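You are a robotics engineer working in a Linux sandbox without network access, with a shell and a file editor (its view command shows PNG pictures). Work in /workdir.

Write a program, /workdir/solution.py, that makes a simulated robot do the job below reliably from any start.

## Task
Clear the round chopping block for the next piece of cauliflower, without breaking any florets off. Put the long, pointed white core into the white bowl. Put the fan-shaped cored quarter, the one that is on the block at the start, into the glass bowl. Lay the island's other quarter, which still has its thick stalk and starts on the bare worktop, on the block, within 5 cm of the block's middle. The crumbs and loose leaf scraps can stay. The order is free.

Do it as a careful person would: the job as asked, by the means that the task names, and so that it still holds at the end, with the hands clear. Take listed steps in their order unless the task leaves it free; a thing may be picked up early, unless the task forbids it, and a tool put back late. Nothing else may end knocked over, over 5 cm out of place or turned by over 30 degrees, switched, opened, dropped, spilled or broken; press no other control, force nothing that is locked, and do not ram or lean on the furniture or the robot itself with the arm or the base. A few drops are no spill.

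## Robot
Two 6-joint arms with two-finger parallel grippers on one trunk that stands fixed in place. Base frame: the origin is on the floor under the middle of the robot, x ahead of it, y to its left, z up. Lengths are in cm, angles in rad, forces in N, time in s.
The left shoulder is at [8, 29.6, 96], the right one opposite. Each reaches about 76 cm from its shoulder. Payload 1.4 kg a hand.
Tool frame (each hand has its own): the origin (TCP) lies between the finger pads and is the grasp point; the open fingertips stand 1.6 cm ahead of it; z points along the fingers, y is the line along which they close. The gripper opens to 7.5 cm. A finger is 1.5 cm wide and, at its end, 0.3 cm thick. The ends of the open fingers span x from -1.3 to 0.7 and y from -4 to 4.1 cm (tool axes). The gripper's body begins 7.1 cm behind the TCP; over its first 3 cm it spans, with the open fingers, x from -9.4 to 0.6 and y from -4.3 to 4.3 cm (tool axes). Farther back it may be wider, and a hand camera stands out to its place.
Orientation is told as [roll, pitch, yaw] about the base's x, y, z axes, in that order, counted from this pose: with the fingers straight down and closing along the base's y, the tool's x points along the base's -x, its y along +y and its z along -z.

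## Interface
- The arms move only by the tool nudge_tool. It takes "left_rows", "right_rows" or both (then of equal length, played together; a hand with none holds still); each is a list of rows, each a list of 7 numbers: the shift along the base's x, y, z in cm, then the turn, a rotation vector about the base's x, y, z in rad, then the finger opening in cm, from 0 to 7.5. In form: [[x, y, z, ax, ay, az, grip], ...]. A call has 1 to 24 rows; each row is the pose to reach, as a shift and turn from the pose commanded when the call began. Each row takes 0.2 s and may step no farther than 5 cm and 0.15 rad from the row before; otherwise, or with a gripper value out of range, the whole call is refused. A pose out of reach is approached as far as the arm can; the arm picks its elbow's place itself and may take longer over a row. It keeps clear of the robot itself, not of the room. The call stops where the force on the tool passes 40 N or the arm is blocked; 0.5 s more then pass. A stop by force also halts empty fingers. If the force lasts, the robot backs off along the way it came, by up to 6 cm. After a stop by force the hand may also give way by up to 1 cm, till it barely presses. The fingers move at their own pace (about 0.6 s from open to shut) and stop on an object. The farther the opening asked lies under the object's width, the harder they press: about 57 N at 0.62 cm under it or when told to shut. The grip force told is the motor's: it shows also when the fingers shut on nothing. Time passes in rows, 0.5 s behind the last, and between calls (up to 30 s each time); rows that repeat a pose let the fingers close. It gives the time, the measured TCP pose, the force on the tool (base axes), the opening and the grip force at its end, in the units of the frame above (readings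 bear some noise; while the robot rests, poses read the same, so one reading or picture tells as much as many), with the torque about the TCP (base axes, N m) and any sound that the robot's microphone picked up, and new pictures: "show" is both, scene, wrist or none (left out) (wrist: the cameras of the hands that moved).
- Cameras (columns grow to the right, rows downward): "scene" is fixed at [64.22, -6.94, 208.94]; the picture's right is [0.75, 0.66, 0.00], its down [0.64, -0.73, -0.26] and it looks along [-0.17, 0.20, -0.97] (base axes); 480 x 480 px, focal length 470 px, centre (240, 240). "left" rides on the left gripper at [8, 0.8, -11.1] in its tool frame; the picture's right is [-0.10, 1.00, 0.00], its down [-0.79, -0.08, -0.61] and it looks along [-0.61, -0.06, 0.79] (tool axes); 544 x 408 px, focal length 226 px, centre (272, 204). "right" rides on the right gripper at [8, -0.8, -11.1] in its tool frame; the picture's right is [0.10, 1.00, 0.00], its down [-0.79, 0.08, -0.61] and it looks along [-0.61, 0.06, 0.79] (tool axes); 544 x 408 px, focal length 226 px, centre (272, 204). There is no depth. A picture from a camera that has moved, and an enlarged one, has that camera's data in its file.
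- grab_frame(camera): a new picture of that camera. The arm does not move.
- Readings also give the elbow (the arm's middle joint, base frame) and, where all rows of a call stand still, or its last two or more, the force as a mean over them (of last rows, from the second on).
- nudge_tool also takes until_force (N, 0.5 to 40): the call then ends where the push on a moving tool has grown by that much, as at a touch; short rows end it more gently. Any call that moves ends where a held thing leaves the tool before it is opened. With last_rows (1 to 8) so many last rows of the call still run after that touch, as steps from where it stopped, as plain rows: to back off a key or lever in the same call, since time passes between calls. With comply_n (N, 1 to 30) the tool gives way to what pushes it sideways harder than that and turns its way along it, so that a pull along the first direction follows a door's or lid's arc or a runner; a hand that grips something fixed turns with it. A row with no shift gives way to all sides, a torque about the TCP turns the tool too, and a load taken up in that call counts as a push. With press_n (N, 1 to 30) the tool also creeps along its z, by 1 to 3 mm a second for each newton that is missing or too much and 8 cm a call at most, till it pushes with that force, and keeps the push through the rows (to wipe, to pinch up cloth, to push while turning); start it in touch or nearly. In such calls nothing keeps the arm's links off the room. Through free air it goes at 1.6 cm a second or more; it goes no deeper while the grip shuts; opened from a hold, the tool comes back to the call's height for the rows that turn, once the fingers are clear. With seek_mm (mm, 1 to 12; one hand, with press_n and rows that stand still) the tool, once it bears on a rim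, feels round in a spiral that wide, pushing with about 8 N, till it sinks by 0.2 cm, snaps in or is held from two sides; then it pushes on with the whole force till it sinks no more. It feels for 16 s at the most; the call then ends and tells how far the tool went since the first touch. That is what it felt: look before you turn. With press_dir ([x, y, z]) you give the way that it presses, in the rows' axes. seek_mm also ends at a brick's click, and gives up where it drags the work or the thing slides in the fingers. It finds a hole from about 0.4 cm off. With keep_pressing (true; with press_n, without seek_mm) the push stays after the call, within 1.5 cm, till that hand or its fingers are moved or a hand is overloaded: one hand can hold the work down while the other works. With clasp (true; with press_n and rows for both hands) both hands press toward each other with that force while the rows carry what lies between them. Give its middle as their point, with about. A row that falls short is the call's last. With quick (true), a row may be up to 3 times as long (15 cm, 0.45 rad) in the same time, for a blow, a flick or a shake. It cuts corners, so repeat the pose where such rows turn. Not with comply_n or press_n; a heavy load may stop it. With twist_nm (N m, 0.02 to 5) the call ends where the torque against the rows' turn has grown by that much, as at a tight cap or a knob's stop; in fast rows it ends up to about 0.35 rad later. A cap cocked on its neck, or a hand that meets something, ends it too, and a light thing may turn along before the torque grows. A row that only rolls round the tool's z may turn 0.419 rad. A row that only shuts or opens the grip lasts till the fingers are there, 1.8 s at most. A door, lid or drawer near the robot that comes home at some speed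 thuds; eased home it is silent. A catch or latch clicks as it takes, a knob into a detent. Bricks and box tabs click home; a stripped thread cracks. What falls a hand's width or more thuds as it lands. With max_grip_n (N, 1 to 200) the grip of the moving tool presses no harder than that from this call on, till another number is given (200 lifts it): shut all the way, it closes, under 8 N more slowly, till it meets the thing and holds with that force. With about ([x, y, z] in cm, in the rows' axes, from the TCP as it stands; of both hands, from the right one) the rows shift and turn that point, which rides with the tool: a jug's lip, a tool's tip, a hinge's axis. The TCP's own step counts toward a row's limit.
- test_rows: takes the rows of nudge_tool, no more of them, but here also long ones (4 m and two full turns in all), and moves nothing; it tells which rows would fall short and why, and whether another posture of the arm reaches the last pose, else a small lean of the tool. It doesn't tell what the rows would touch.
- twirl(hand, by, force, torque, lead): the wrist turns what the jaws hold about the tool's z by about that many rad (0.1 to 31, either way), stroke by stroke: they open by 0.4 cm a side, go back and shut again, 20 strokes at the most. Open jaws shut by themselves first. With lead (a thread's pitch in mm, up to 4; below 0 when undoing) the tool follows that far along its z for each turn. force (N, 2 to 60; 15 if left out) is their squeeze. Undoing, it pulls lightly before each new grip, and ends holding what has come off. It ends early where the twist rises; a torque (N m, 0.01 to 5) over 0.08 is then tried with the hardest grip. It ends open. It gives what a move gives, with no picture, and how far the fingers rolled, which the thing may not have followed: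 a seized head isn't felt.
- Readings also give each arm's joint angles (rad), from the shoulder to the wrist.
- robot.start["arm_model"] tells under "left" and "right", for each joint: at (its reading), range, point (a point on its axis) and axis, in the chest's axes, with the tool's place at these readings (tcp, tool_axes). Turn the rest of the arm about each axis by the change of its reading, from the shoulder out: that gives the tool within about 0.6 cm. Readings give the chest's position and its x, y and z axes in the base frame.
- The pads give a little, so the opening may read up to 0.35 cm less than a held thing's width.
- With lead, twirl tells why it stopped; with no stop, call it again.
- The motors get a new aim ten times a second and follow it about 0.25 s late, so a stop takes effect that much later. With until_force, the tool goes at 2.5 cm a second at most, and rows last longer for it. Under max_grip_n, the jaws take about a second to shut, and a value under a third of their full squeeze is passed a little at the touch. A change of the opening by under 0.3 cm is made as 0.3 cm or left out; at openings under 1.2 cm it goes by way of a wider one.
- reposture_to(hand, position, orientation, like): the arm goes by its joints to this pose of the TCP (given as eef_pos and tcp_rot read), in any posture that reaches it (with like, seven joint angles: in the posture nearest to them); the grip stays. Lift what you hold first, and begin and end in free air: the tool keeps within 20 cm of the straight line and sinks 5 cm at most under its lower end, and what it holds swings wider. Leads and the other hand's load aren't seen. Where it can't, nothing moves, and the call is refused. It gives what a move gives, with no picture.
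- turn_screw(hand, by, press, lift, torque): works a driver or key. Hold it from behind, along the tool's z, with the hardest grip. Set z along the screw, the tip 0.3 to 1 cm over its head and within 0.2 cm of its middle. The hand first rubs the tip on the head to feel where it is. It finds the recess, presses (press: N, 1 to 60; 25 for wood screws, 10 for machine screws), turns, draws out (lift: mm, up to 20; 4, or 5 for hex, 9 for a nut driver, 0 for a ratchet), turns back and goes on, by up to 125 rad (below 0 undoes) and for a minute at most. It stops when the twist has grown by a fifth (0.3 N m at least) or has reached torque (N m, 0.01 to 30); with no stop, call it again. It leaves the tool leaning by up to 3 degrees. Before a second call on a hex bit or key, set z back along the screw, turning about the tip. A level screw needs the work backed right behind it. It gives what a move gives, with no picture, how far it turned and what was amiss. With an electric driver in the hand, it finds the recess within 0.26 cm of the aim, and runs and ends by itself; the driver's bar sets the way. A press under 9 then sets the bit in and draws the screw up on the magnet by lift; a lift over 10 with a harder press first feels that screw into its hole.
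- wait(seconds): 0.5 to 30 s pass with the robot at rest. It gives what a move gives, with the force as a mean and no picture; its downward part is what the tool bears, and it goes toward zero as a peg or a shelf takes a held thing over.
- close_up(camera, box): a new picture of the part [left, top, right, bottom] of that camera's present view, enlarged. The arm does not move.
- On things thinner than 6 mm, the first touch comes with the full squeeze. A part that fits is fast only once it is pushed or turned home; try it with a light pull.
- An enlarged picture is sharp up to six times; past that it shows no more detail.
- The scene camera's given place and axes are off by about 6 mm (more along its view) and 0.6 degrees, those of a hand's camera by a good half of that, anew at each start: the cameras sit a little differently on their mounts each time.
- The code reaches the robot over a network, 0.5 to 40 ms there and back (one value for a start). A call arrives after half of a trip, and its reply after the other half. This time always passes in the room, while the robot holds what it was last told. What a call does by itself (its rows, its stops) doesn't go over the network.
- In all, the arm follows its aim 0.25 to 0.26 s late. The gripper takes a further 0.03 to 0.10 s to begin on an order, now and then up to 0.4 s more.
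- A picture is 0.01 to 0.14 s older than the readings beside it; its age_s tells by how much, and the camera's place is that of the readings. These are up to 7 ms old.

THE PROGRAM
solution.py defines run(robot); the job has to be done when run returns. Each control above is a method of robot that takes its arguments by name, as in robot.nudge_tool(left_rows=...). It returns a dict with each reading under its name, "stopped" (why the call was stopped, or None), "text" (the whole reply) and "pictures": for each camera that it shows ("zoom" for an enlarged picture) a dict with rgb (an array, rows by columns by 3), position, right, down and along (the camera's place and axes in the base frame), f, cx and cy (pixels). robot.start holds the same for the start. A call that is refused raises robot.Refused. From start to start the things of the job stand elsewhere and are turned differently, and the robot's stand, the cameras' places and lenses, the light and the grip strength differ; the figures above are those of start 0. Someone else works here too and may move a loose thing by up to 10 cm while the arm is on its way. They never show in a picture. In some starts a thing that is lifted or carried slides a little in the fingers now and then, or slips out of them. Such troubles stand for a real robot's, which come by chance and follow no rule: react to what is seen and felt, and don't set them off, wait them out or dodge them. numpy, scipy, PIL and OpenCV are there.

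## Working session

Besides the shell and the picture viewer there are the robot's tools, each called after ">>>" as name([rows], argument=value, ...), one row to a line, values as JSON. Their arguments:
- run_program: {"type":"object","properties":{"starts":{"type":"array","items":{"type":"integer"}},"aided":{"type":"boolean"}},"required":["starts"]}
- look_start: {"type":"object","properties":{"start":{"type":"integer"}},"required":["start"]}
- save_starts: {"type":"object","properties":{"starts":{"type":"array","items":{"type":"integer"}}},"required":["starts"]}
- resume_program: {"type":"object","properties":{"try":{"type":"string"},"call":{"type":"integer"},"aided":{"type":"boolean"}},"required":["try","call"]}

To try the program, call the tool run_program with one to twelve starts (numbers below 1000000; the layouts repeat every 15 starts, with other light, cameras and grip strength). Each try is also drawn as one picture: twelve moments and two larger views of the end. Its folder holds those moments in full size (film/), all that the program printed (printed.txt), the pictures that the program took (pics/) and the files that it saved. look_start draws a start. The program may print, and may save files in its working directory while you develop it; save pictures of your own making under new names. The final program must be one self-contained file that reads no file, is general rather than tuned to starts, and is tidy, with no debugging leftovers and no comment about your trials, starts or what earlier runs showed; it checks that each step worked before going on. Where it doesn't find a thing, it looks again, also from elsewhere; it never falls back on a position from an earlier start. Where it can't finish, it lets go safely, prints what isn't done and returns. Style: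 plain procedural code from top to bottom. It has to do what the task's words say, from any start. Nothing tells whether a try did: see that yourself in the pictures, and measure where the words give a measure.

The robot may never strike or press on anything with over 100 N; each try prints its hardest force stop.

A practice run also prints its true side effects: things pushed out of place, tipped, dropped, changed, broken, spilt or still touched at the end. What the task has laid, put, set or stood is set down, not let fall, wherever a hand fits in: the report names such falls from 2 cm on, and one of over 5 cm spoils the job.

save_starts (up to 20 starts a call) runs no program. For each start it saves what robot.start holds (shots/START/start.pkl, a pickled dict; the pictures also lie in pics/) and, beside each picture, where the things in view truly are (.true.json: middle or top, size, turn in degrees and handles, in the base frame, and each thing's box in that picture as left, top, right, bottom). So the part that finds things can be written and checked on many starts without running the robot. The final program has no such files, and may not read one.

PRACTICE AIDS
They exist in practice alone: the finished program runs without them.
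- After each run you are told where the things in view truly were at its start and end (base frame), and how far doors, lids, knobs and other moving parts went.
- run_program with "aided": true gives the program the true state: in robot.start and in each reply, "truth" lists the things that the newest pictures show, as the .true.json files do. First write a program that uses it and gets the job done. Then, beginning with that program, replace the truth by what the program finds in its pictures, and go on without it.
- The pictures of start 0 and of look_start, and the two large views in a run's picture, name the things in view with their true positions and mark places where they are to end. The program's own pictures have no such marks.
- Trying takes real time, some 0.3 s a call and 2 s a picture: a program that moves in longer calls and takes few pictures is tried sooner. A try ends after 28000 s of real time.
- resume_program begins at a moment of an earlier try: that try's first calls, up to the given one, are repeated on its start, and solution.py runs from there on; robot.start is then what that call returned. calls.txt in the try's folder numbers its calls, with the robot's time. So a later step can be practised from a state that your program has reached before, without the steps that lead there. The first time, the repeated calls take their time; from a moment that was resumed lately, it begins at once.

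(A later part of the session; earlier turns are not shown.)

```bash
cd /workdir && cat p5_job.py
```

```text
# ---------------------------------------------------------------- moving

def send(job, hand, tools, **options):
    """Moves the hand through these tool poses, as they would read. Tells whether nothing stopped it."""
    start = read_pose(job, hand)
    for first in range(0, len(tools), 24):
        part = tools[first:first + 24]
        rows = [step + [job.opening[hand]] for step in step_between(start, part).tolist()]
        try:
            job.reading = job.robot.nudge_tool(**{hand + "_rows": rows}, **options)
        except job.robot.Refused:
            return False
        if job.reading["stopped"]:
            job.lag[hand] = np.zeros(3)
            return False
        start = part[-1]
    job.lag[hand] += (start - read_pose(job, hand))[:3, 3]
    return True


def follow(job, hand, corners, stride):
    """Moves by the joints from where the arm is through these corners, the stride in cm a row."""
    path, start = [], read_joints(job, hand)
    for corner in corners:
        tools = forward(hand, np.linspace(start, corner, 21))[0]
        steps = step_between(tools[:-1], tools[1:])
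        length = 20 * max(np.linalg.norm(steps[:, :3], axis=1).max(), 28 * np.linalg.norm(steps[:, 3:], axis=1).max())
        path += list(np.linspace(start, corner, int(length / stride) + 2)[1:])
        start = corner
    return send(job, hand, forward(hand, np.array(path))[0])


def error_to(job, hand, joints):
    """How far the hand is from where it is at these joints, a degree counting as 0.15 cm."""
    step = step_between(read_pose(job, hand), forward(hand, joints)[0])
    return np.linalg.norm(step * [1, 1, 1, 8.6, 8.6, 8.6])


def settle(job, hand, joints, stride=1.0, tolerance=0.25, tries=3, give=4.0):
    """Goes to these joints and makes up for what the soft arm falls short, but not by more than
    the give: then something is in the way."""
    joints = np.clip(joints, LOWEST, HIGHEST)
    for _ in range(tries):
        way = unit((forward(hand, joints)[0] - read_pose(job, hand))[:3, 3])
        if error_to(job, hand, joints) > tolerance and job.lag[hand] @ way < give and not follow(job, hand, [joints], stride):
            return False
    return True


def travel(job, hand, joints, carried=None):
    """Goes to these joints over whatever is in the way. Tells whether the hand got there."""
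    corners = plan_path(job, hand, joints, carried)
    stride = 2.0 if carried else 3.5
    job.lag[hand] = np.zeros(3)
    if not (settle(job, hand, corners[1], stride, 1.0, 2) and follow(job, hand, corners[2:], stride)):
        return False
    return settle(job, hand, joints, 1.0, 0.5, 2) and error_to(job, hand, joints) < 3


def touch_down(job, hand, depth):
    """Lowers the hand until it no longer follows, by the depth at most. Returns how far it then lags."""
    lag, lowest = 0, read_pose(job, hand)[2, 3] - depth
    for _ in range(12):
        here = read_pose(job, hand)
        if lag > 2.2 or here[2, 3] < lowest or not send(job, hand, pose(np.outer([1, 2, 3], [0, 0, -0.25])) @ here):
            break
        lag = max(lag + 0.75 + read_pose(job, hand)[2, 3] - here[2, 3], 0)
    return lag


def set_opening(job, hand, opening, **options):
    job.opening[hand] = opening
    return send(job, hand, np.array([read_pose(job, hand)] * 3), **options)


def parked(hand):
    """Joints with the hand up and aside, out of the scene camera's view of the island."""
    return np.array([0.7 * SIDES[hand], -0.65, 1.75, 1.1, 0, 0])


def park(job, hand):
    for _ in range(3):
        if error_to(job, hand, parked(hand)) > 3:
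            travel(job, hand, parked(hand))


def unfold(job, hand):
    """Takes the hand from its first pose straight up, before anything about the island is known."""
    tool = pose((-3, 0, 0)) @ true_pose(job, hand)
    rises = np.linspace(0, max(114 - tool[2, 3], 0), 5)[1:]
    follow(job, hand, [raised(job, hand, tool, rise) for rise in rises] + [parked(hand)], 3.5)


# ---------------------------------------------------------------- picking up and setting down

def viewpoint(job, hand, tool):
    """Joints for a first look along the way to a grasp, well clear of everything."""
    for distance, rise in product((11, 8), range(0, 12, 2)):
        joints = raised(job, hand, backed(tool, distance), rise)
        if arm_clearance(job, hand, joints, OPEN) > 1.8:
            break
    return joints


def aim(job, plan):
    """Looks at the piece from close by. Returns the plan that then suits, or None if it isn't there."""
    hand, name = plan.hand, plan.name
    set_piece(job, name, job.pieces[name], job.doubts[name])
    for _ in range(3):
        if not (travel(job, hand, viewpoint(job, hand, job.pieces[name] @ plan.grasp)) and look(job, hand, name)):
            return None
        before, plan = plan, plan_transfer(job, name, plan.goal, [hand], plan.grasp)
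        if plan is None or grasp_distance(before.grasp, plan.grasp) < 2:
            return plan
    return None


def reach_in(job, plan):
    """Brings the open fingers around the piece, looking on the way. Tells whether they got there.
    At the low core they stop short of its support and then feel their way down to it."""
    hand, name = plan.hand, plan.name
    lay, above = job.pieces[name], pose((0, 0, 0.9 * (name == "core")))
    job.opening[hand], job.lag[hand] = OPENINGS[name], np.zeros(3)
    for distance in (6, 3.5, 1.7, 0):
        for _ in range(3):
            tool = above @ backed(job.pieces[name] @ plan.grasp, distance)
            if not settle(job, hand, joints_for(job, hand, tool), 0.6, 0.15, give=2):
                return False
            if not look(job, hand, name) or np.linalg.norm(step_between(lay, job.pieces[name])[:2]) > 3:
                return False
            miss = (np.linalg.inv(above @ backed(job.pieces[name] @ plan.grasp, distance)) @ true_pose(job, hand))[:3, 3]
            if (np.abs(miss) < ([0.5, 0.2, 0.5] if distance < 6 else 1)).all():
                break
    return (np.abs(miss) < 0.8).all() and (name != "core" or touch_down(job, hand, 1.5) > 1)


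def is_holding(job, hand):
    if job.reading["stopped"]:
        set_opening(job, hand, 0)
    return job.reading[hand + "_width"] > 0.6


def pick(job, plan):
    """Grips the piece and lifts it a little. Tells whether it is in the hand."""
    hand, name = plan.hand, plan.name
    if not reach_in(job, plan):
        return False
    job.last_seen[name] = job.pieces[name]
    job.in_hand = np.linalg.inv(true_pose(job, hand)) @ job.pieces[name]
    set_opening(job, hand, 0, max_grip_n=GRIP_FORCE)
    if name == "core":
        job.in_hand = np.linalg.inv(plan.grasp)
    if not plan.width - 2 < job.reading[hand + "_width"] < OPENINGS[name] - 0.05:
        return False
    job.handled.add(name)
    settle(job, hand, raised(job, hand, true_pose(job, hand), 3), 0.6, 0.5)
    return is_holding(job, hand)


def look_at_held(job, hand, name):
    """Sees how a quarter sits in the fingers. The slim core's outline tells too little about that."""
    if name != "core":
        look(job, hand, name, held=True)


def hover(job, plan, goal):
    """Carries the piece to just above the goal. Returns the tool pose to let go in, or None."""
    hand, name = plan.hand, plan.name
    release, _ = plan_release(job, hand, name, job.in_hand, goal, 4)
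    bottom = apply(release @ job.in_hand, job.meshes[name][0])[:, 2].min()
    rise = max(BOWL_HEIGHTS[-1] + 1.5 - bottom, 3) if goal in BOWLS else 3
    return release if travel(job, hand, raised(job, hand, release, rise), name) else None


def lower(job, plan, release):
    """Lowers the piece until the hand no longer follows, and eases off what the arm presses."""
    hand = plan.hand
    planned = forward(hand, joints_for(job, hand, release))[0]
    settle(job, hand, inverse(hand, pose((0, 0, 2)) @ planned), 1.0, 0.4)
    ease = touch_down(job, hand, read_pose(job, hand)[2, 3] - planned[2, 3] + 1.5) - SAGS[plan.name]
    if ease > 0:
        send(job, hand, pose(np.outer([1, 2, 3], [0, 0, ease / 3])) @ read_pose(job, hand))


def place(job, plan):
    """Carries the piece to its goal and lowers it there; failing that, to where it was picked up."""
    hand, name = plan.hand, plan.name
    job.places["origin"] = job.pieces.pop(name)[:2, 3]
    look_at_held(job, hand, name)
    stepped_back = False
    for goal in [plan.goal] * 5 + ["origin"] * 2:
        target, before = job.places[goal], job.in_hand
        release = hover(job, plan, goal)
        if not is_holding(job, hand):
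            break
        look_at_held(job, hand, name)
        seen = find_vessels(job, overview(job, "scene"))
        if goal in BOWLS and goal not in seen and not stepped_back:
            stepped_back = True
            hover(job, plan, "origin")
            find_vessels(job, overview(job, "scene"))
        elif release is not None and np.array_equal(job.places[goal], target) and grasp_distance(before, job.in_hand) < 1:
            lower(job, plan, release)
            break
    job.pieces[name] = job.last_seen[name] = true_pose(job, hand) @ job.in_hand


def let_go(job, plan):
    """Opens the fingers and draws them away."""
    hand, name = plan.hand, plan.name
    tool = true_pose(job, hand)
    set_opening(job, hand, OPENINGS[name])
    for distance in (3, 6):
        settle(job, hand, raised(job, hand, withdrawn(name, tool, distance), 0), 0.6, 0.7, 2)
    job.opening[hand] = OPEN


# ---------------------------------------------------------------- the job

def start_job(robot):
    job = SimpleNamespace(robot=robot, reading=robot.start, places={}, pieces={}, last_seen={}, doubts={},
                          handled=set(), stowed=set(), in_hand=None, edge=-np.inf, free=[], swings={"origin": 0},
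                          state=np.zeros(27))
    job.covariance = np.diag(np.square(np.r_[JOINT_SPREAD, JOINT_SPREAD, [0.25] * 6, 1, 1, 0.3, [0] * 6]))
    job.meshes = {name: piece_mesh(name) for name in GOALS}
    job.failed = {name: [] for name in GOALS}
    job.tables = {name: distance_table(BOWL_RADII, BOWL_HEIGHTS) for name in BOWLS}
    job.tables["block"] = distance_table([0, BLOCK_RADIUS], [BLOCK_TOP, BLOCK_TOP])
    job.opening = {hand: OPEN for hand in SIDES}
    job.lag = {hand: np.zeros(3) for hand in SIDES}
    job.last_joints = {hand: read_joints(job, hand) for hand in SIDES}
    job.mounts = {hand: np.linalg.inv(read_pose(job, hand)) @ camera_pose(robot.start["pictures"][hand]) for hand in SIDES}
    return job


def survey(job):
    """Finds the vessels and the pieces with the scene camera, and what it misses with the hands' cameras."""
    job.pieces, job.stowed, seen = {}, set(), set()
    for camera, yaw in (("scene", 0), ("scene", 0), ("left", -0.4), ("right", 0.4), ("left", 0.1), ("right", -0.1)):
        if camera in SIDES:
            travel(job, camera, np.array([yaw, -0.25, 1.35, 1.45, 0, 0]))
        picture = overview(job, camera)
        job.edge = find_edge(picture) if job.edge < 0 else job.edge
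        seen |= find_vessels(job, picture) if len(seen) < len(VESSELS) else seen
        if len(seen) == len(VESSELS):
            spots, job.free = pale_spots(job, picture), free_places(job, picture)
            for name, goal in GOALS.items():
                if name in job.handled and goal in BOWLS and is_filled(job, picture, goal, spots):
                    job.stowed.add(name)
                elif name not in job.pieces and name not in job.stowed:
                    find_piece(job, picture, name, spots)
        if camera in SIDES:
            park(job, camera)
        if len(job.pieces) + len(job.stowed) == len(GOALS):
            break


def from_middle(job, name):
    return np.linalg.norm(job.pieces[name][:2, 3] - job.places["block"]) if name in job.pieces else np.inf


def is_done(job, name):
    return name in job.stowed if GOALS[name] in BOWLS else from_middle(job, name) < 3


def next_plan(job):
    """A plan for the first piece that is not at its goal and can be brought there, or None."""
    for name in job.pieces:
        crowded = GOALS[name] == "block" and any(from_middle(job, other) < 14 for other in GOALS if other != name)
        if is_done(job, name) or crowded:
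            continue
        plan = plan_transfer(job, name, GOALS[name], list(SIDES))
        if plan is None or plan.cost > 14:
            plan = plan_relay(job, name, plan.cost if plan else 30) or plan
        if plan:
            return plan
    return None


def run(robot):
    job = start_job(robot)
    for hand in SIDES:
        calibrate_camera(job, hand, robot.start["pictures"][hand])
        unfold(job, hand)
    survey(job)
    for _ in range(14):
        first = next_plan(job)
        if first is None:
            break
        plan = aim(job, first)
        if plan:
            if pick(job, plan):
                place(job, plan)
            else:
                job.failed[plan.name].append(plan.grasp)
            let_go(job, plan)
        else:
            job.failed[first.name].append(first.grasp)
        park(job, first.hand)
        survey(job)
    for name, goal in GOALS.items():
        if not is_done(job, name):
            print(f"Not done: the {name} was not seen {'in' if goal in BOWLS else 'on the middle of'} the {goal}.")
```

```bash
cd /workdir && cat dbg.py vis.py lg.sh lk.sh && cat p1_shapes.py | cut -c1-160 | (head -12; echo ...; tail -32) && ls runs | tail -8 && ./lg.sh 020 | cut -c1-200 | head -150
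```

```text
# DEBUG
import pickle
exec(open('/workdir/vis.py').read())
np.set_printoptions(suppress=True, linewidth=200)
D = SimpleNamespace(ims=[], log=[], views=[], job=None, truth=[], calls=0)
TN = {'cored quarter': 'cored cauliflower quarter', 'core': 'cauliflower core', 'stalk quarter': 'cauliflower quarter'}
def say(*a): D.log.append(' '.join(str(x) for x in a)); open('log.txt', 'a').write(D.log[-1] + '\n')
def wrap(name, after):
    old = globals()[name]
    def new(*a, **k):
        r = old(*a, **k); after(r, *a, **k); return r
    globals()[name] = new
def truth(job, name):
    for t in D.truth:
        if t['name'] == TN.get(name, name) and 'centre' in t: return f"T{t['centre']} y{t['yaw']:.0f} t{t['tilt']}"
    return ''
def ncall(): return D.calls
D.last = None; D.nfit = 0
def a_fit(r, picture, image, mesh, expected, prior, screens):
    if D.last is None or D.last[0] is not picture: D.last = None; D.nfit = 0
    D.nfit += 1
    if D.last is None or r[2] > D.last[3][2] + 0.04: D.last = (picture, mesh, expected, r, screens, prior)
wrap('fit', a_fit)
def a_update(r, job, picture, image, mesh, *a):
    p, m, e, (T, cov, share), sc, prior = D.last
    D.ims.append(overlay(p, m, [e, T], sc, f'{len(D.ims)} {share:.2f}')); D.share = share; D.step = step_between(e, T)
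    D.views.append(dict(picture=p, n=len(m[0]), expected=e, placed=T, share=share, screens=sc, prior=prior, truth=D.truth, state=job.state.copy(), q={h: read_joints(job, h) for h in SIDES}))
    if len(m[0]) < 20: say(' fingers', f'{share:.2f}', job.state[12:18].round(2))
wrap('update', a_update)
def a_look(r, job, hand, name, held=False):
    rel = job.in_hand if held else np.linalg.inv(true_pose(job, hand)) @ job.pieces[name]
    miss = (np.linalg.inv(D.plan.grasp) @ np.linalg.inv(rel)) if D.plan else np.eye(4)
    say(f' look#{len(D.ims)-1} c{D.calls} {D.share:.2f}/{D.nfit} step', D.step[:3].round(1), f'{np.degrees(np.linalg.norm(D.step[3:])):.0f}d miss', miss[:3, 3].round(2), np.degrees(step_between(np.eye(4), miss)[3:]).round(), 'dq', np.degrees(job.state[JOINTS[hand]]).round(1), f"w{job.reading[hand+'_width']}", 'lag', job.lag[hand].round(1), truth(job, name))
wrap('look', a_look)
def a_plan(p, job, name, *a, **k):
    if k: return
    if p is None: return say('plan None', name)
    D.plan = p; G = job.pieces[name] @ p.grasp; P = p.release @ np.linalg.inv(p.grasp)
    say(f"plan {name} {p.hand} {p.cost:.1f}/{p.release_cost:.1f} g{(p.grasp[:3,3]*10).round().astype(int)} z{G[:3,2].round(2)} y{G[:3,1].round(2)} rel z {P[2,3]:.1f} tilt {np.degrees(np.arccos(np.clip(P[2,2],-1,1))):.0f}")
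wrap('plan_transfer', a_plan)
wrap('plan_relay', lambda p, job, name, lim: say('plan relay', len(job.free), p and (p.hand, round(p.cost, 1), job.places['relay'].round(1), job.swings['relay'])))
def a_send(r, job, hand, tools, **k):
    if not r: say(f' STOP c{D.calls}', job.reading['stopped'], job.reading[hand + '_contact_force'])
wrap('send', a_send)
wrap('set_opening', lambda r, job, hand, o, **k: say(f" grip {o} c{D.calls} w{job.reading[hand+'_width']} F{job.reading[hand+'_grip_force']} dz {true_pose(job, hand)[2, 3] - D.z if o else 0:.1f}"))
wrap('travel', lambda r, job, hand, q, *a: None if r else say(f' travel failed c{D.calls} err {error_to(job, hand, q):.1f}', read_joints(job, hand).round(2), q.round(2)))
def a_match(r, job, picture, name, spot, turns, ts):
    D.ims.append(overlay(picture, job.meshes[name], [np.linalg.inv(camera_pose(picture)) @ r[0]], text=f'{len(D.ims)} {name[:5]} {r[2]:.2f}'))
    say(f' match#{len(D.ims)-1} {name} {len(turns)} {r[2]:.2f}', r[0][:3, 3].round(1), f'tilt {np.degrees(np.arccos(np.clip(r[0][2,2],-1,1))):.0f}', truth(job, name))
wrap('match_piece', a_match)
D.circ = []
wrap('find_circle', lambda r, p, name: D.circ.append(f'{name[:5]} {r[0].round(1)} {r[1]:.1f}'))
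def a_ves(r, job, p): say(f' vessels c{D.calls}', p['camera'], *D.circ); D.circ.clear()
wrap('find_vessels', a_ves)
wrap('survey', lambda r, job: say(f'survey c{D.calls}', list(job.pieces), job.stowed))
def a_lower(r, job, plan, release):
    P = true_pose(job, plan.hand); say(f' lowered c{D.calls} off', (P - release)[:3, 3].round(1), 'com', (P @ job.in_hand)[:3, 3].round(1), 'F', job.reading[plan.hand + '_contact_force']); probe(job, plan); D.z = P[2, 3]
wrap('lower', a_lower)
HUB = {'cored quarter': [-1.1, 0.8, 2.5], 'core': [-0.3, 1.7, 1.3], 'stalk quarter': [-0.1, -0.2, 3.6]}
def probe(job, plan):
    if not D.aided: return
    job.robot.grab_frame(camera=plan.hand)
    e = apply(true_pose(job, plan.hand) @ job.in_hand, np.array([HUB[plan.name]]))[0] - np.r_[job.places['block'] - D.block, 0]
    say('  est', e.round(1), truth(job, plan.name))
wrap('touch_down', lambda r, job, hand, d: say(f' touched c{D.calls} lag {r:.1f} over plan', (true_pose(job, hand) - job.pieces[D.plan.name] @ D.plan.grasp)[:3, 3].round(2), 'F', job.reading[hand + '_contact_force']) if D.plan.name in job.pieces else None)
wrap('let_go', lambda r, job, plan: None)
wrap('pick', lambda r, job, *a: say(f'pick c{D.calls}', bool(r)))
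wrap('place', lambda r, job, plan, *a: say(f'placed c{D.calls}', job.pieces.get(plan.name, np.eye(4))[:3, 3].round(1)))
class Counter:
    def __init__(s, r): s.r = r; s.start = r.start; s.Refused = r.Refused
    def __getattr__(s, k):
        f = getattr(s.r, k)
        def g(*a, **kw):
            D.calls += 1; r = f(*a, **kw)
            if r.get('pictures'): D.truth = r.get('truth', [])
            return r
        return g
_run = run
def run(robot):
    D.calls = 0; D.plan = None; D.z = 0; D.aided = 'truth' in robot.start
    if D.aided: D.block = np.array([t['top'][:2] for t in robot.start['truth'] if t['name'] == 'chopping block'][0])
    try: _run(Counter(robot))
    finally:
        say('calls', D.calls)
        for i in range(0, len(D.ims), 20): sheet(D.ims[i:i + 20], f'fits{i // 20}.png', 5, 320)
        pickle.dump(D.views, open('views.pkl', 'wb'))
def overlay(picture,mesh,poses,screens=np.zeros((0,4)),text='',size=408):
    im=np.ascontiguousarray(picture['rgb'][:,:,::-1]).copy()
    for T,col in zip(poses,((255,120,0),(0,0,255))):
        p,n=outline(picture,mesh,T,screens,200)
        for u in pixels(picture,p): cv2.circle(im,tuple(np.int32(u*8)),9,col,-1,cv2.LINE_AA,3)
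    cv2.putText(im,text,(4,20),0,.7,(0,255,0),2); return im
def sheet(ims,path,cols=4,w=400):
    ims=[cv2.resize(i,(w,int(w*i.shape[0]/i.shape[1])),interpolation=cv2.INTER_AREA) for i in ims]; H=max(i.shape[0] for i in ims)
    ims=[cv2.copyMakeBorder(i,0,H-i.shape[0],0,0,0) for i in ims]
    while len(ims)%cols: ims.append(ims[0]*0)
    cv2.imwrite(path,np.vstack([np.hstack(ims[i:i+cols]) for i in range(0,len(ims),cols)]))
#!/bin/bash
# short log: lg.sh run-glob [all]
for d in /workdir/runs/$1*; do echo "== $d"; if [ -n "$2" ]; then grep -v -E "$2" $d/log.txt; else grep -E "^plan|^pick.*False|STOP|failed|lowered|est|grip 0|^calls|^ look#[0-9]* c[0-9]* 0\.[0-7]" $d/log.txt | awk '/^plan/{p=$0;next} {if(p)print p;p="";print}'; fi | sed -E 's/ dq \[[^]]*\]//; s/ +/ /g' | cut -c1-150; done
#!/bin/bash
# lk.sh run piece : lines from the last look before each grip of the piece to 'placed'
for d in /workdir/runs/$1*; do echo "== $d"; awk -v P="$2" '/^plan/{on=($0 ~ "^plan " P " ")} on&&/^ look/&&!g{l=$0} on&&/touched/{l=l "\n" $0} on&&/grip 0/&&!g{print l; g=1} g&&/look|grip|STOP|lowered|failed/{print} /^placed|^pick.*False/{g=0}' $d/log.txt | sed -E 's/ dq \[[^]]*\]//; s/step \[[^]]*\] //; s/ +/ /g; s/\[ /[/g' | cut -c1-140; done
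# Points on the surface of each piece (x, y, z in mm from its centre of mass, lying cut side up).
SURFACES = {
    "cored quarter": """
        -6,-25,-36 -8,-16,-36 14,-12,-36 42,-5,-36 -12,-4,-36 -1,10,-36 -24,13,-36 49,15,-36
        21,20,-36 -10,23,-36 26,24,-36 0,25,-36 14,-21,-35 52,1,-35 23,29,-35 16,30,-35 26,-18,-34
        -22,-1,-34 -22,-5,-33 27,28,-33 -13,32,-33 44,-6,-32 43,31,-32 37,35,-32 -2,-33,-31
        47,-8,-31 -14,-6,-31 -34,-4,-31 -31,25,-31 38,26,-31 48,28,-31 -23,31,-31 -24,-27,-30
        -40,2,-30 29,29,-30 19,30,-30 26,36,-30 9,-30,-29 14,42,-29 -21,-10,-28 52,14,-28 23,30,-28
        29,38,-28 5,43,-28 11,43,-28 16,-30,-27 50,28,-27 11,34,-27 -14,-40,-26 13,-27,-26
        34,-26,-26 3,35,-26 -18,36,-26 -25,-40,-24 6,-38,-24 -34,-24,-24 47,33,-24 38,39,-24
        27,-33,-23 -30,-17,-23 -7,37,-23 11,46,-23 -35,-18,-22 47,-16,-22 -4,42,-22 12,-40,-21
        -50,10,-21 -40,-31,-20 33,43,-20 23,47,-20 22,-41,-19 40,36,-19 6,-45,-18 55,-13,-18
...
019_start18
019_start21
019_start29
019_start34
020_start20
020_start30
020_start36
020_start44
== /workdir/runs/020_start20
plan cored quarter right 1.7/2.6 g[-27 -25 11] z[ 0.9 0.12 -0.42] y[0.38 0.27 0.88] rel z 98.1 tilt 37
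 grip 0 c22 w7.03 F25.0 dz 0.0
 lowered c42 off [ 0.3 -0.5 -0.9] com [ 47.1 -51.8 97.2] F [-4.6, 0.7, -2.4]
 est [ 46.2 -49.7 99.4] T[46.4, -50.0, 99.3] y98 t34
plan core right 4.1/2.1 g[ 7 -20 -1] z[ 0.38 0.46 -0.8 ] y[0.88 0.06 0.46] rel z 99.3 tilt 106
 look#24 c56 0.71/3 step [-0.9 -0.1 -0.2] 4d miss [ 0.17 0.91 -11.07] [-1. -2. -4.] w7.49 lag [-0. 0.3 -0. ] T[56.2, 4.8, 102.0] y90 t0
plan core right 2.9/2.1 g[ 7 -19 -1] z[ 0.4 0.45 -0.8 ] y[0.89 0.03 0.46] rel z 99.2 tilt 107
 look#25 c60 0.76/3 step [ 0. -0.1 0.1] 1d miss [ 0.44 0.37 -6.68] [-0. -1. -0.] w6.04 lag [ 0.2 -0.2 -0.1] T[56.2, 4.8, 102.0] y90 t0
 grip 0 c77 w3.4 F24.7 dz 0.0
 lowered c94 off [ 0.6 -0.2 -0.2] com [ 71. -32.7 98.7] F [-13.1, 1.2, -3.5]
 est [ 70.1 -33.1 96.6] T[69.3, -30.7, 97.8] y106 t72
plan stalk quarter right -0.1/1.2 g[ 0 -25 18] z[ 0.88 0.15 -0.46] y[0.28 0.61 0.74] rel z 102.6 tilt 1
 grip 0 c120 w7.06 F24.7 dz 0.0
 look#35 c123 0.75/3 step [-0. 0.1 0.1] 1d miss [ 0.34 -0.18 -0.23] [ 0. -2. 2.] w7.06 lag [0.9 0.1 2.8] T[40.1, -21.2, 100.9] y-90 t1
 lowered c135 off [0.6 0.3 0.7] com [ 61.6 0. 103.4] F [0.0, -0.1, -1.1]
 est [ 60.7 -0.1 107. ] T[60.1, 0.3, 106.3] y-72 t5
calls 146
== /workdir/runs/020_start30
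plan cored quarter left 1.6/2.6 g[-27 -25 11] z[ 0.8 0.39 -0.46] y[0.38 0.27 0.88] rel z 98.1 tilt 37
 grip 0 c24 w6.93 F27.8 dz 0.0
 lowered c41 off [ 0.1 -0. -0.7] com [47.5 -2.7 97.3] F [-5.4, 3.9, -3.2]
 est [51.2 -2.1 99.5] T[50.7, -2.7, 99.2] y32 t32
plan core left 3.1/2.2 g[-12 -11 10] z[ 0.56 -0.14 -0.82] y[0.83 0.02 0.56] rel z 99.3 tilt 63
 grip 0 c80 w3.72 F23.2 dz 0.0
 lowered c94 off [-0.1 -0. -1.8] com [72.5 13.6 97.6] F [1.9, -0.3, 2.0]
 est [73.1 14.2 96.7] T[73.0, 13.8, 98.1] y136 t63
plan stalk quarter left -0.1/1.2 g[ 0 -25 18] z[ 0.86 0.18 -0.47] y[0.28 0.61 0.74] rel z 102.6 tilt 1
 grip 0 c121 w7.06 F24.8 dz 0.0
 lowered c138 off [0.7 0.2 0.1] com [ 63.6 45.7 102.8] F [-3.4, -0.6, -1.7]
 est [ 65.4 45. 106.3] T[65.2, 45.9, 106.3] y-92 t6
calls 147
== /workdir/runs/020_start36
plan cored quarter right 1.7/2.4 g[-13 -37 14] z[ 0.69 0.56 -0.46] y[0.19 0.47 0.86] rel z 97.6 tilt 36
 grip 0 c23 w6.75 F25.6 dz 0.0
 look#11 c32 0.75/3 step [ 0.6 0. -1.7] 24d miss [ 0.18 -0.33 0.23] [ -1. -24. -4.] w6.72 lag [ 0.7 -0.3 -3.1] T[51.9, -12.2, 109.5] y66 t36
 look#12 c36 0.75/3 step [-0.4 -0.3 1.7] 20d miss [ 0.29 -0.17 -0.47] [ 0. -5. 2.] w6.72 lag [-0.4 -0.2 1.8] T[53.1, -12.8, 108.2] y56 t43
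 lowered c51 off [ 0.6 -0.1 -1.1] com [ 52.8 -13.5 96.6] F [-0.1, -0.8, 0.7]
 est [ 50.8 -12.8 98.4] T[50.4, -13.1, 98.9] y131 t35
plan core left 11.1/11.7 g[-10 -11 9] z[ 0.46 -0.15 -0.88] y[ 0.89 -0.01 0.46] rel z 102.4 tilt 84
 grip 0 c87 w3.27 F23.2 dz 0.0
 lowered c105 off [ 0.3 -0.2 -0.2] com [ 70.8 -6.6 100.5] F [-7.0, 3.4, -2.4]
 est [69.3 -6. 99.2] T[69.3, -5.8, 98.8] y137 t75
plan stalk quarter left 0.4/1.3 g[ 0 -25 18] z[ 0.95 -0.06 -0.31] y[0.28 0.61 0.74] rel z 102.6 tilt 1
 grip 0 c136 w6.9 F27.0 dz 0.0
 look#29 c139 0.72/3 step [0. 0.1 0.2] 2d miss [ 0.47 0.08 -0.24] [ 1. -4. 1.] w6.9 lag [ 0.6 -0.2 3. ] T[45.0, 3.8, 101.1] y-89 t1
 lowered c154 off [ 0.2 -0.1 -0.1] com [ 65.6 25.6 102.7] F [-3.7, 0.7, -2.5]
 est [ 65.2 24.8 106.3] T[64.7, 25.2, 106.3] y-79 t2
calls 163
== /workdir/runs/020_start44
plan cored quarter right 1.8/2.6 g[-27 -25 11] z[ 0.76 0.46 -0.46] y[0.38 0.26 0.89] rel z 98.0 tilt 37
 grip 0 c26 w6.97 F24.2 dz 0.0
 lowered c45 off [ 0.4 -0.1 -0.9] com [ 46.4 -33.6 97.3] F [-5.3, -0.1, -0.8]
 est [ 47.5 -31.6 99.5] T[47.4, -32.3, 99.7] y47 t33
plan core right 6.6/2.1 g[-11 -24 10] z[ 0.46 0.49 -0.74] y[0.82 0.09 0.56] rel z 99.0 tilt 71
 grip 0 c88 w3.03 F25.2 dz 0.0
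 lowered c104 off [-0.1 -0. -2.1] com [ 69.7 -22.4 96.8] F [6.4, 0.9, 3.0]
 est [ 68.5 -20.3 95.7] T[68.3, -21.1, 97.6] y74 t84
plan stalk quarter left -0.1/1.2 g[ 0 -25 18] z[ 0.92 0.06 -0.38] y[0.27 0.62 0.74] rel z 102.6 tilt 1
pick c136 False
plan stalk quarter right 1.4/1.2 g[ 0 -25 18] z[ 0.87 0.19 -0.46] y[0.26 0.62 0.74] rel z 102.6 tilt 2
 grip 0 c162 w7.07 F28.7 dz 0.0
 look#40 c169 0.79/3 step [0. 0.1 0.2] 1d miss [ 0.3 -0.04 -0.19] [-2. -2. 0.] w7.07 lag [-0.7 -0.1 -1.2] T[59.7, 9.1, 108.9] y-102 t3
 lowered c177 off [0.5 0.4 0.1] com [ 60.9 9.8 102.9] F [-5.8, -5.2, -4.0]
 est [ 60.4 10.1 106.4] T[60.1, 9.7, 106.3] y-101 t5
calls 187
```

```bash
cd /workdir && sed -E 's/ +/ /g' runs/020_start44/log.txt | awk '/^plan stalk/{on=1} on' | head -40 | cut -c1-220; ls runs/020_start44; sed -E 's/ +/ /g' runs/020_start20/log.txt | grep -E "match" 
```

```text
plan stalk quarter left 1.5/1.2 g[ 0 -25 18] z[ 0.92 0.06 -0.39] y[0.27 0.61 0.74] rel z 102.6 tilt 1
 look#25 c117 0.95/1 step [ 0.6 0.4 -0.8] 1d miss [ -3.73 4.13 -12.3 ] [ 0. -4. -6.] dq [ 0.6 0.7 0.1 -1.2 -0.7 1.3] w7.51 lag [-0.2 -0.1 -0.2] T[40.0, -11.1, 98.4] y-90 t0
plan stalk quarter left -0.1/1.2 g[ 0 -25 18] z[ 0.92 0.06 -0.38] y[0.27 0.62 0.74] rel z 102.6 tilt 1
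 look#26 c121 0.91/1 step [ 0.1 -0.1 -0.2] 1d miss [ 0.15 -0.57 -5.52] [1. 1. 1.] dq [ 0.8 0.5 -0.2 -1. -1.7 1.7] w7.51 lag [0.1 0.2 0.9] T[40.0, -11.1, 98.4] y-90 t0
 look#27 c123 0.89/1 step [-0. -0.1 0. ] 0d miss [-0.03 0.03 -3.58] [ 0. -0. 0.] dq [ 0.7 0.4 -0.3 -0.9 -1.8 1.7] w7.51 lag [0.1 0.2 0.9] T[40.0, -11.1, 98.4] y-90 t0
 look#28 c127 0.90/3 step [-0.1 0. 0.2] 9d miss [ 0.32 0.35 -2.09] [ 6. -7. 3.] dq [ 0.7 0.4 -0.2 -0.9 -1.9 1.7] w7.51 lag [ 0.3 0.1 -0.2] T[40.1, -11.1, 98.4] y-86 t0
 look#29 c129 0.94/3 step [ 0.6 -1.6 -1.3] 5d miss [ 0.37 -0.12 -1.23] [-4. 4. 3.] dq [ 0.5 0.1 0.1 -1.8 -1.7 1.4] w7.51 lag [-0.1 0.5 -3.4] T[39.5, -9.6, 98.4] y-84 t7
 look#30 c133 0.82/3 step [ 0.4 -0.5 1.5] 4d miss [ 0.64 0. -1.16] [-1. -1. 4.] dq [-0.4 0. 0.8 -0.9 -1.1 2. ] w7.51 lag [-0.7 -1. -4.1] T[41.3, -8.8, 98.5] y-89 t6
 look#31 c135 0.86/3 step [ 0.4 -0.6 1.2] 9d miss [ 0.7 0.05 -1.58] [ 7. -5. 4.] dq [-0.4 -0. 0.8 -0.8 -1.2 2. ] w7.51 lag [-0.6 -1.3 -4.3] T[42.3, -8.6, 98.5] y-90 t14
 look#32 c136 0.88/3 step [0. 0. 0.] 1d miss [ 0.74 0.1 -1.58] [ 8. -5. 4.] dq [-0.4 -0. 0.8 -0.7 -1.2 1.8] w7.51 lag [-0.6 -1.3 -4.3] T[42.3, -8.6, 98.5] y-90 t14
pick c136 False
 grip 7.5 c137 w7.51 F0.2 dz -2.5
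 vessels c147 scene block [60.1 9.4] 2.3 glass [ 46. -33.2] 2.8 white [ 70. -22.1] 2.0
 match#33 stalk quarter 1 0.99 [41. -9.2 94.8] tilt 1 T[40.5, -8.9, 98.4] y-90 t0
survey c148 ['stalk quarter'] {'cored quarter', 'core'}
plan stalk quarter right 2.9/1.2 g[ 0 -25 18] z[ 0.87 0.18 -0.46] y[0.27 0.61 0.75] rel z 102.6 tilt 1
 look#34 c150 0.94/1 step [-1.9 -1. 0.1] 4d miss [ -0.75 1.29 -11.56] [-2. -1. 2.] dq [ 0.9 0.9 -1.4 -3.2 -0.3 -0.3] w7.48 lag [-0.3 0.2 -0.1] T[40.5, -8.9, 98.4] y-90 t0
plan stalk quarter right 1.4/1.2 g[ 0 -25 18] z[ 0.87 0.19 -0.46] y[0.26 0.62 0.74] rel z 102.6 tilt 2
 look#35 c154 0.90/1 step [ 0.1 -0.1 0.2] 1d miss [ 0.1 -0.17 -6.13] [-1. 0. 0.] dq [ 0.9 0.4 -0.7 -3.7 -0.1 -0.2] w7.48 lag [ 0.3 -0.2 -0. ] T[40.5, -8.9, 98.4] y-90 t0
 look#36 c157 0.92/1 step [-0.1 0.1 0.2] 0d miss [ 0.1 0.02 -3.5 ] [-0. 0. -0.] dq [ 1.1 0.4 -0.7 -3.7 0. -0.2] w7.48 lag [0.5 0.2 0.5] T[40.5, -8.9, 98.4] y-90 t0
 look#37 c159 0.89/1 step [ 0. -0. -0.] 0d miss [ 0.04 -0.04 -1.79] [ 0. -0. -0.] dq [ 1.1 0.4 -0.7 -3.6 -0.1 -0.3] w7.48 lag [0.7 0.1 0.5] T[40.5, -8.9, 98.4] y-90 t0
 look#38 c161 0.89/1 step [-0.1 0.1 0.1] 0d miss [0.12 0.17 0. ] [-0. -0. -0.] dq [ 1.3 0.3 -0.7 -3.6 -0.2 -0.3] w7.48 lag [0.6 0.1 0.5] T[40.5, -8.9, 98.4] y-90 t0
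 grip 0 c162 w7.07 F28.7 dz 0.0
pick c164 True
 look#39 c165 0.82/3 step [ 0.1 -0. 0. ] 2d miss [ 0.15 -0.01 -0.11] [-1. -2. 1.] dq [ 1.3 0.4 -0.7 -3.6 -0.2 -0.3] w7.07 lag [1.4 0.6 3.1] T[40.4, -8.9, 100.9] y-89 t2
 look#40 c169 0.79/3 step [0. 0.1 0.2] 1d miss [ 0.3 -0.04 -0.19] [-2. -2. 0.] dq [ 1.3 0.4 -0.7 -3.6 -0.2 -0.3] w7.07 lag [-0.7 -0.1 -1.2] T[59.7, 9.1, 108.9] y-102 t3
 vessels c170 scene block [60.1 9.4] 2.1 glass [ 46. -33.2] 2.8 white [ 70. -22.1] 2.0
 lowered c177 off [0.5 0.4 0.1] com [ 60.9 9.8 102.9] F [-5.8, -5.2, -4.0]
 est [ 60.4 10.1 106.4] T[60.1, 9.7, 106.3] y-101 t5
placed c178 [ 60.9 9.8 102.9]
 grip 7.5 c179 w7.51 F0.1 dz 0.1
 vessels c186 scene block [60.1 9.4] 2.3 glass [ 46. -33.2] 2.8 white [ 70. -22.1] 2.0
 match#41 stalk quarter 1 0.99 [ 60.8 9.5 102.6] tilt 0 T[60.6, 9.9, 106.2] y-101 t0
survey c187 ['stalk quarter'] {'cored quarter', 'core'}
calls 187
calls.txt
film
film.png
fits0.png
fits1.png
fits2.png
log.txt
pics
printed.txt
solution.py
views.pkl
 match#2 cored quarter 1 1.00 [ 57. -14.5 102.8] tilt 1 T[55.4, -13.2, 105.4] y90 t0
 match#3 core 1 0.80 [ 57. 1.6 100.7] tilt 1 T[56.2, 4.8, 102.0] y90 t0
 match#4 core 1 0.60 [ 51.9 -4.9 100.7] tilt 0 T[56.2, 4.8, 102.0] y90 t0
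 match#5 core 1 0.67 [77.6 23.6 92.9] tilt 0 T[56.2, 4.8, 102.0] y90 t0
 match#6 core 17 0.78 [ 57.1 2.4 101.4] tilt 92 T[56.2, 4.8, 102.0] y90 t0
 match#7 core 17 0.79 [ 53.4 -9.7 101.4] tilt 96 T[56.2, 4.8, 102.0] y90 t0
 match#8 core 17 0.58 [73.9 19.4 93.8] tilt 74 T[56.2, 4.8, 102.0] y90 t0
 match#9 stalk quarter 1 0.93 [ 40.6 -21.3 94.8] tilt 0 T[40.0, -21.1, 98.4] y-90 t0
 match#17 core 1 0.62 [ 57.1 0.3 100.7] tilt 0 T[56.2, 4.8, 102.0] y90 t0
 match#18 core 1 0.66 [ 51.9 -4.9 100.7] tilt 0 T[56.2, 4.8, 102.0] y90 t0
 match#19 core 1 0.45 [ 37.6 -20.1 92.9] tilt 0 T[56.2, 4.8, 102.0] y90 t0
 match#20 core 17 0.79 [ 57. 2.8 101.4] tilt 100 T[56.2, 4.8, 102.0] y90 t0
 match#21 core 17 0.69 [ 53.6 -4.7 101.2] tilt 107 T[56.2, 4.8, 102.0] y90 t0
 match#22 core 17 0.56 [ 42.8 -18.8 93.5] tilt 26 T[56.2, 4.8, 102.0] y90 t0
 match#23 stalk quarter 1 0.94 [ 40.7 -21.3 94.8] tilt 1 T[40.0, -21.1, 98.4] y-90 t0
 match#29 stalk quarter 1 0.94 [ 40.7 -21.3 94.8] tilt 1 T[40.0, -21.1, 98.4] y-90 t0
 match#37 stalk quarter 1 0.93 [ 60.6 -0.3 102.6] tilt 0 T[59.9, 0.0, 106.2] y-93 t0
```

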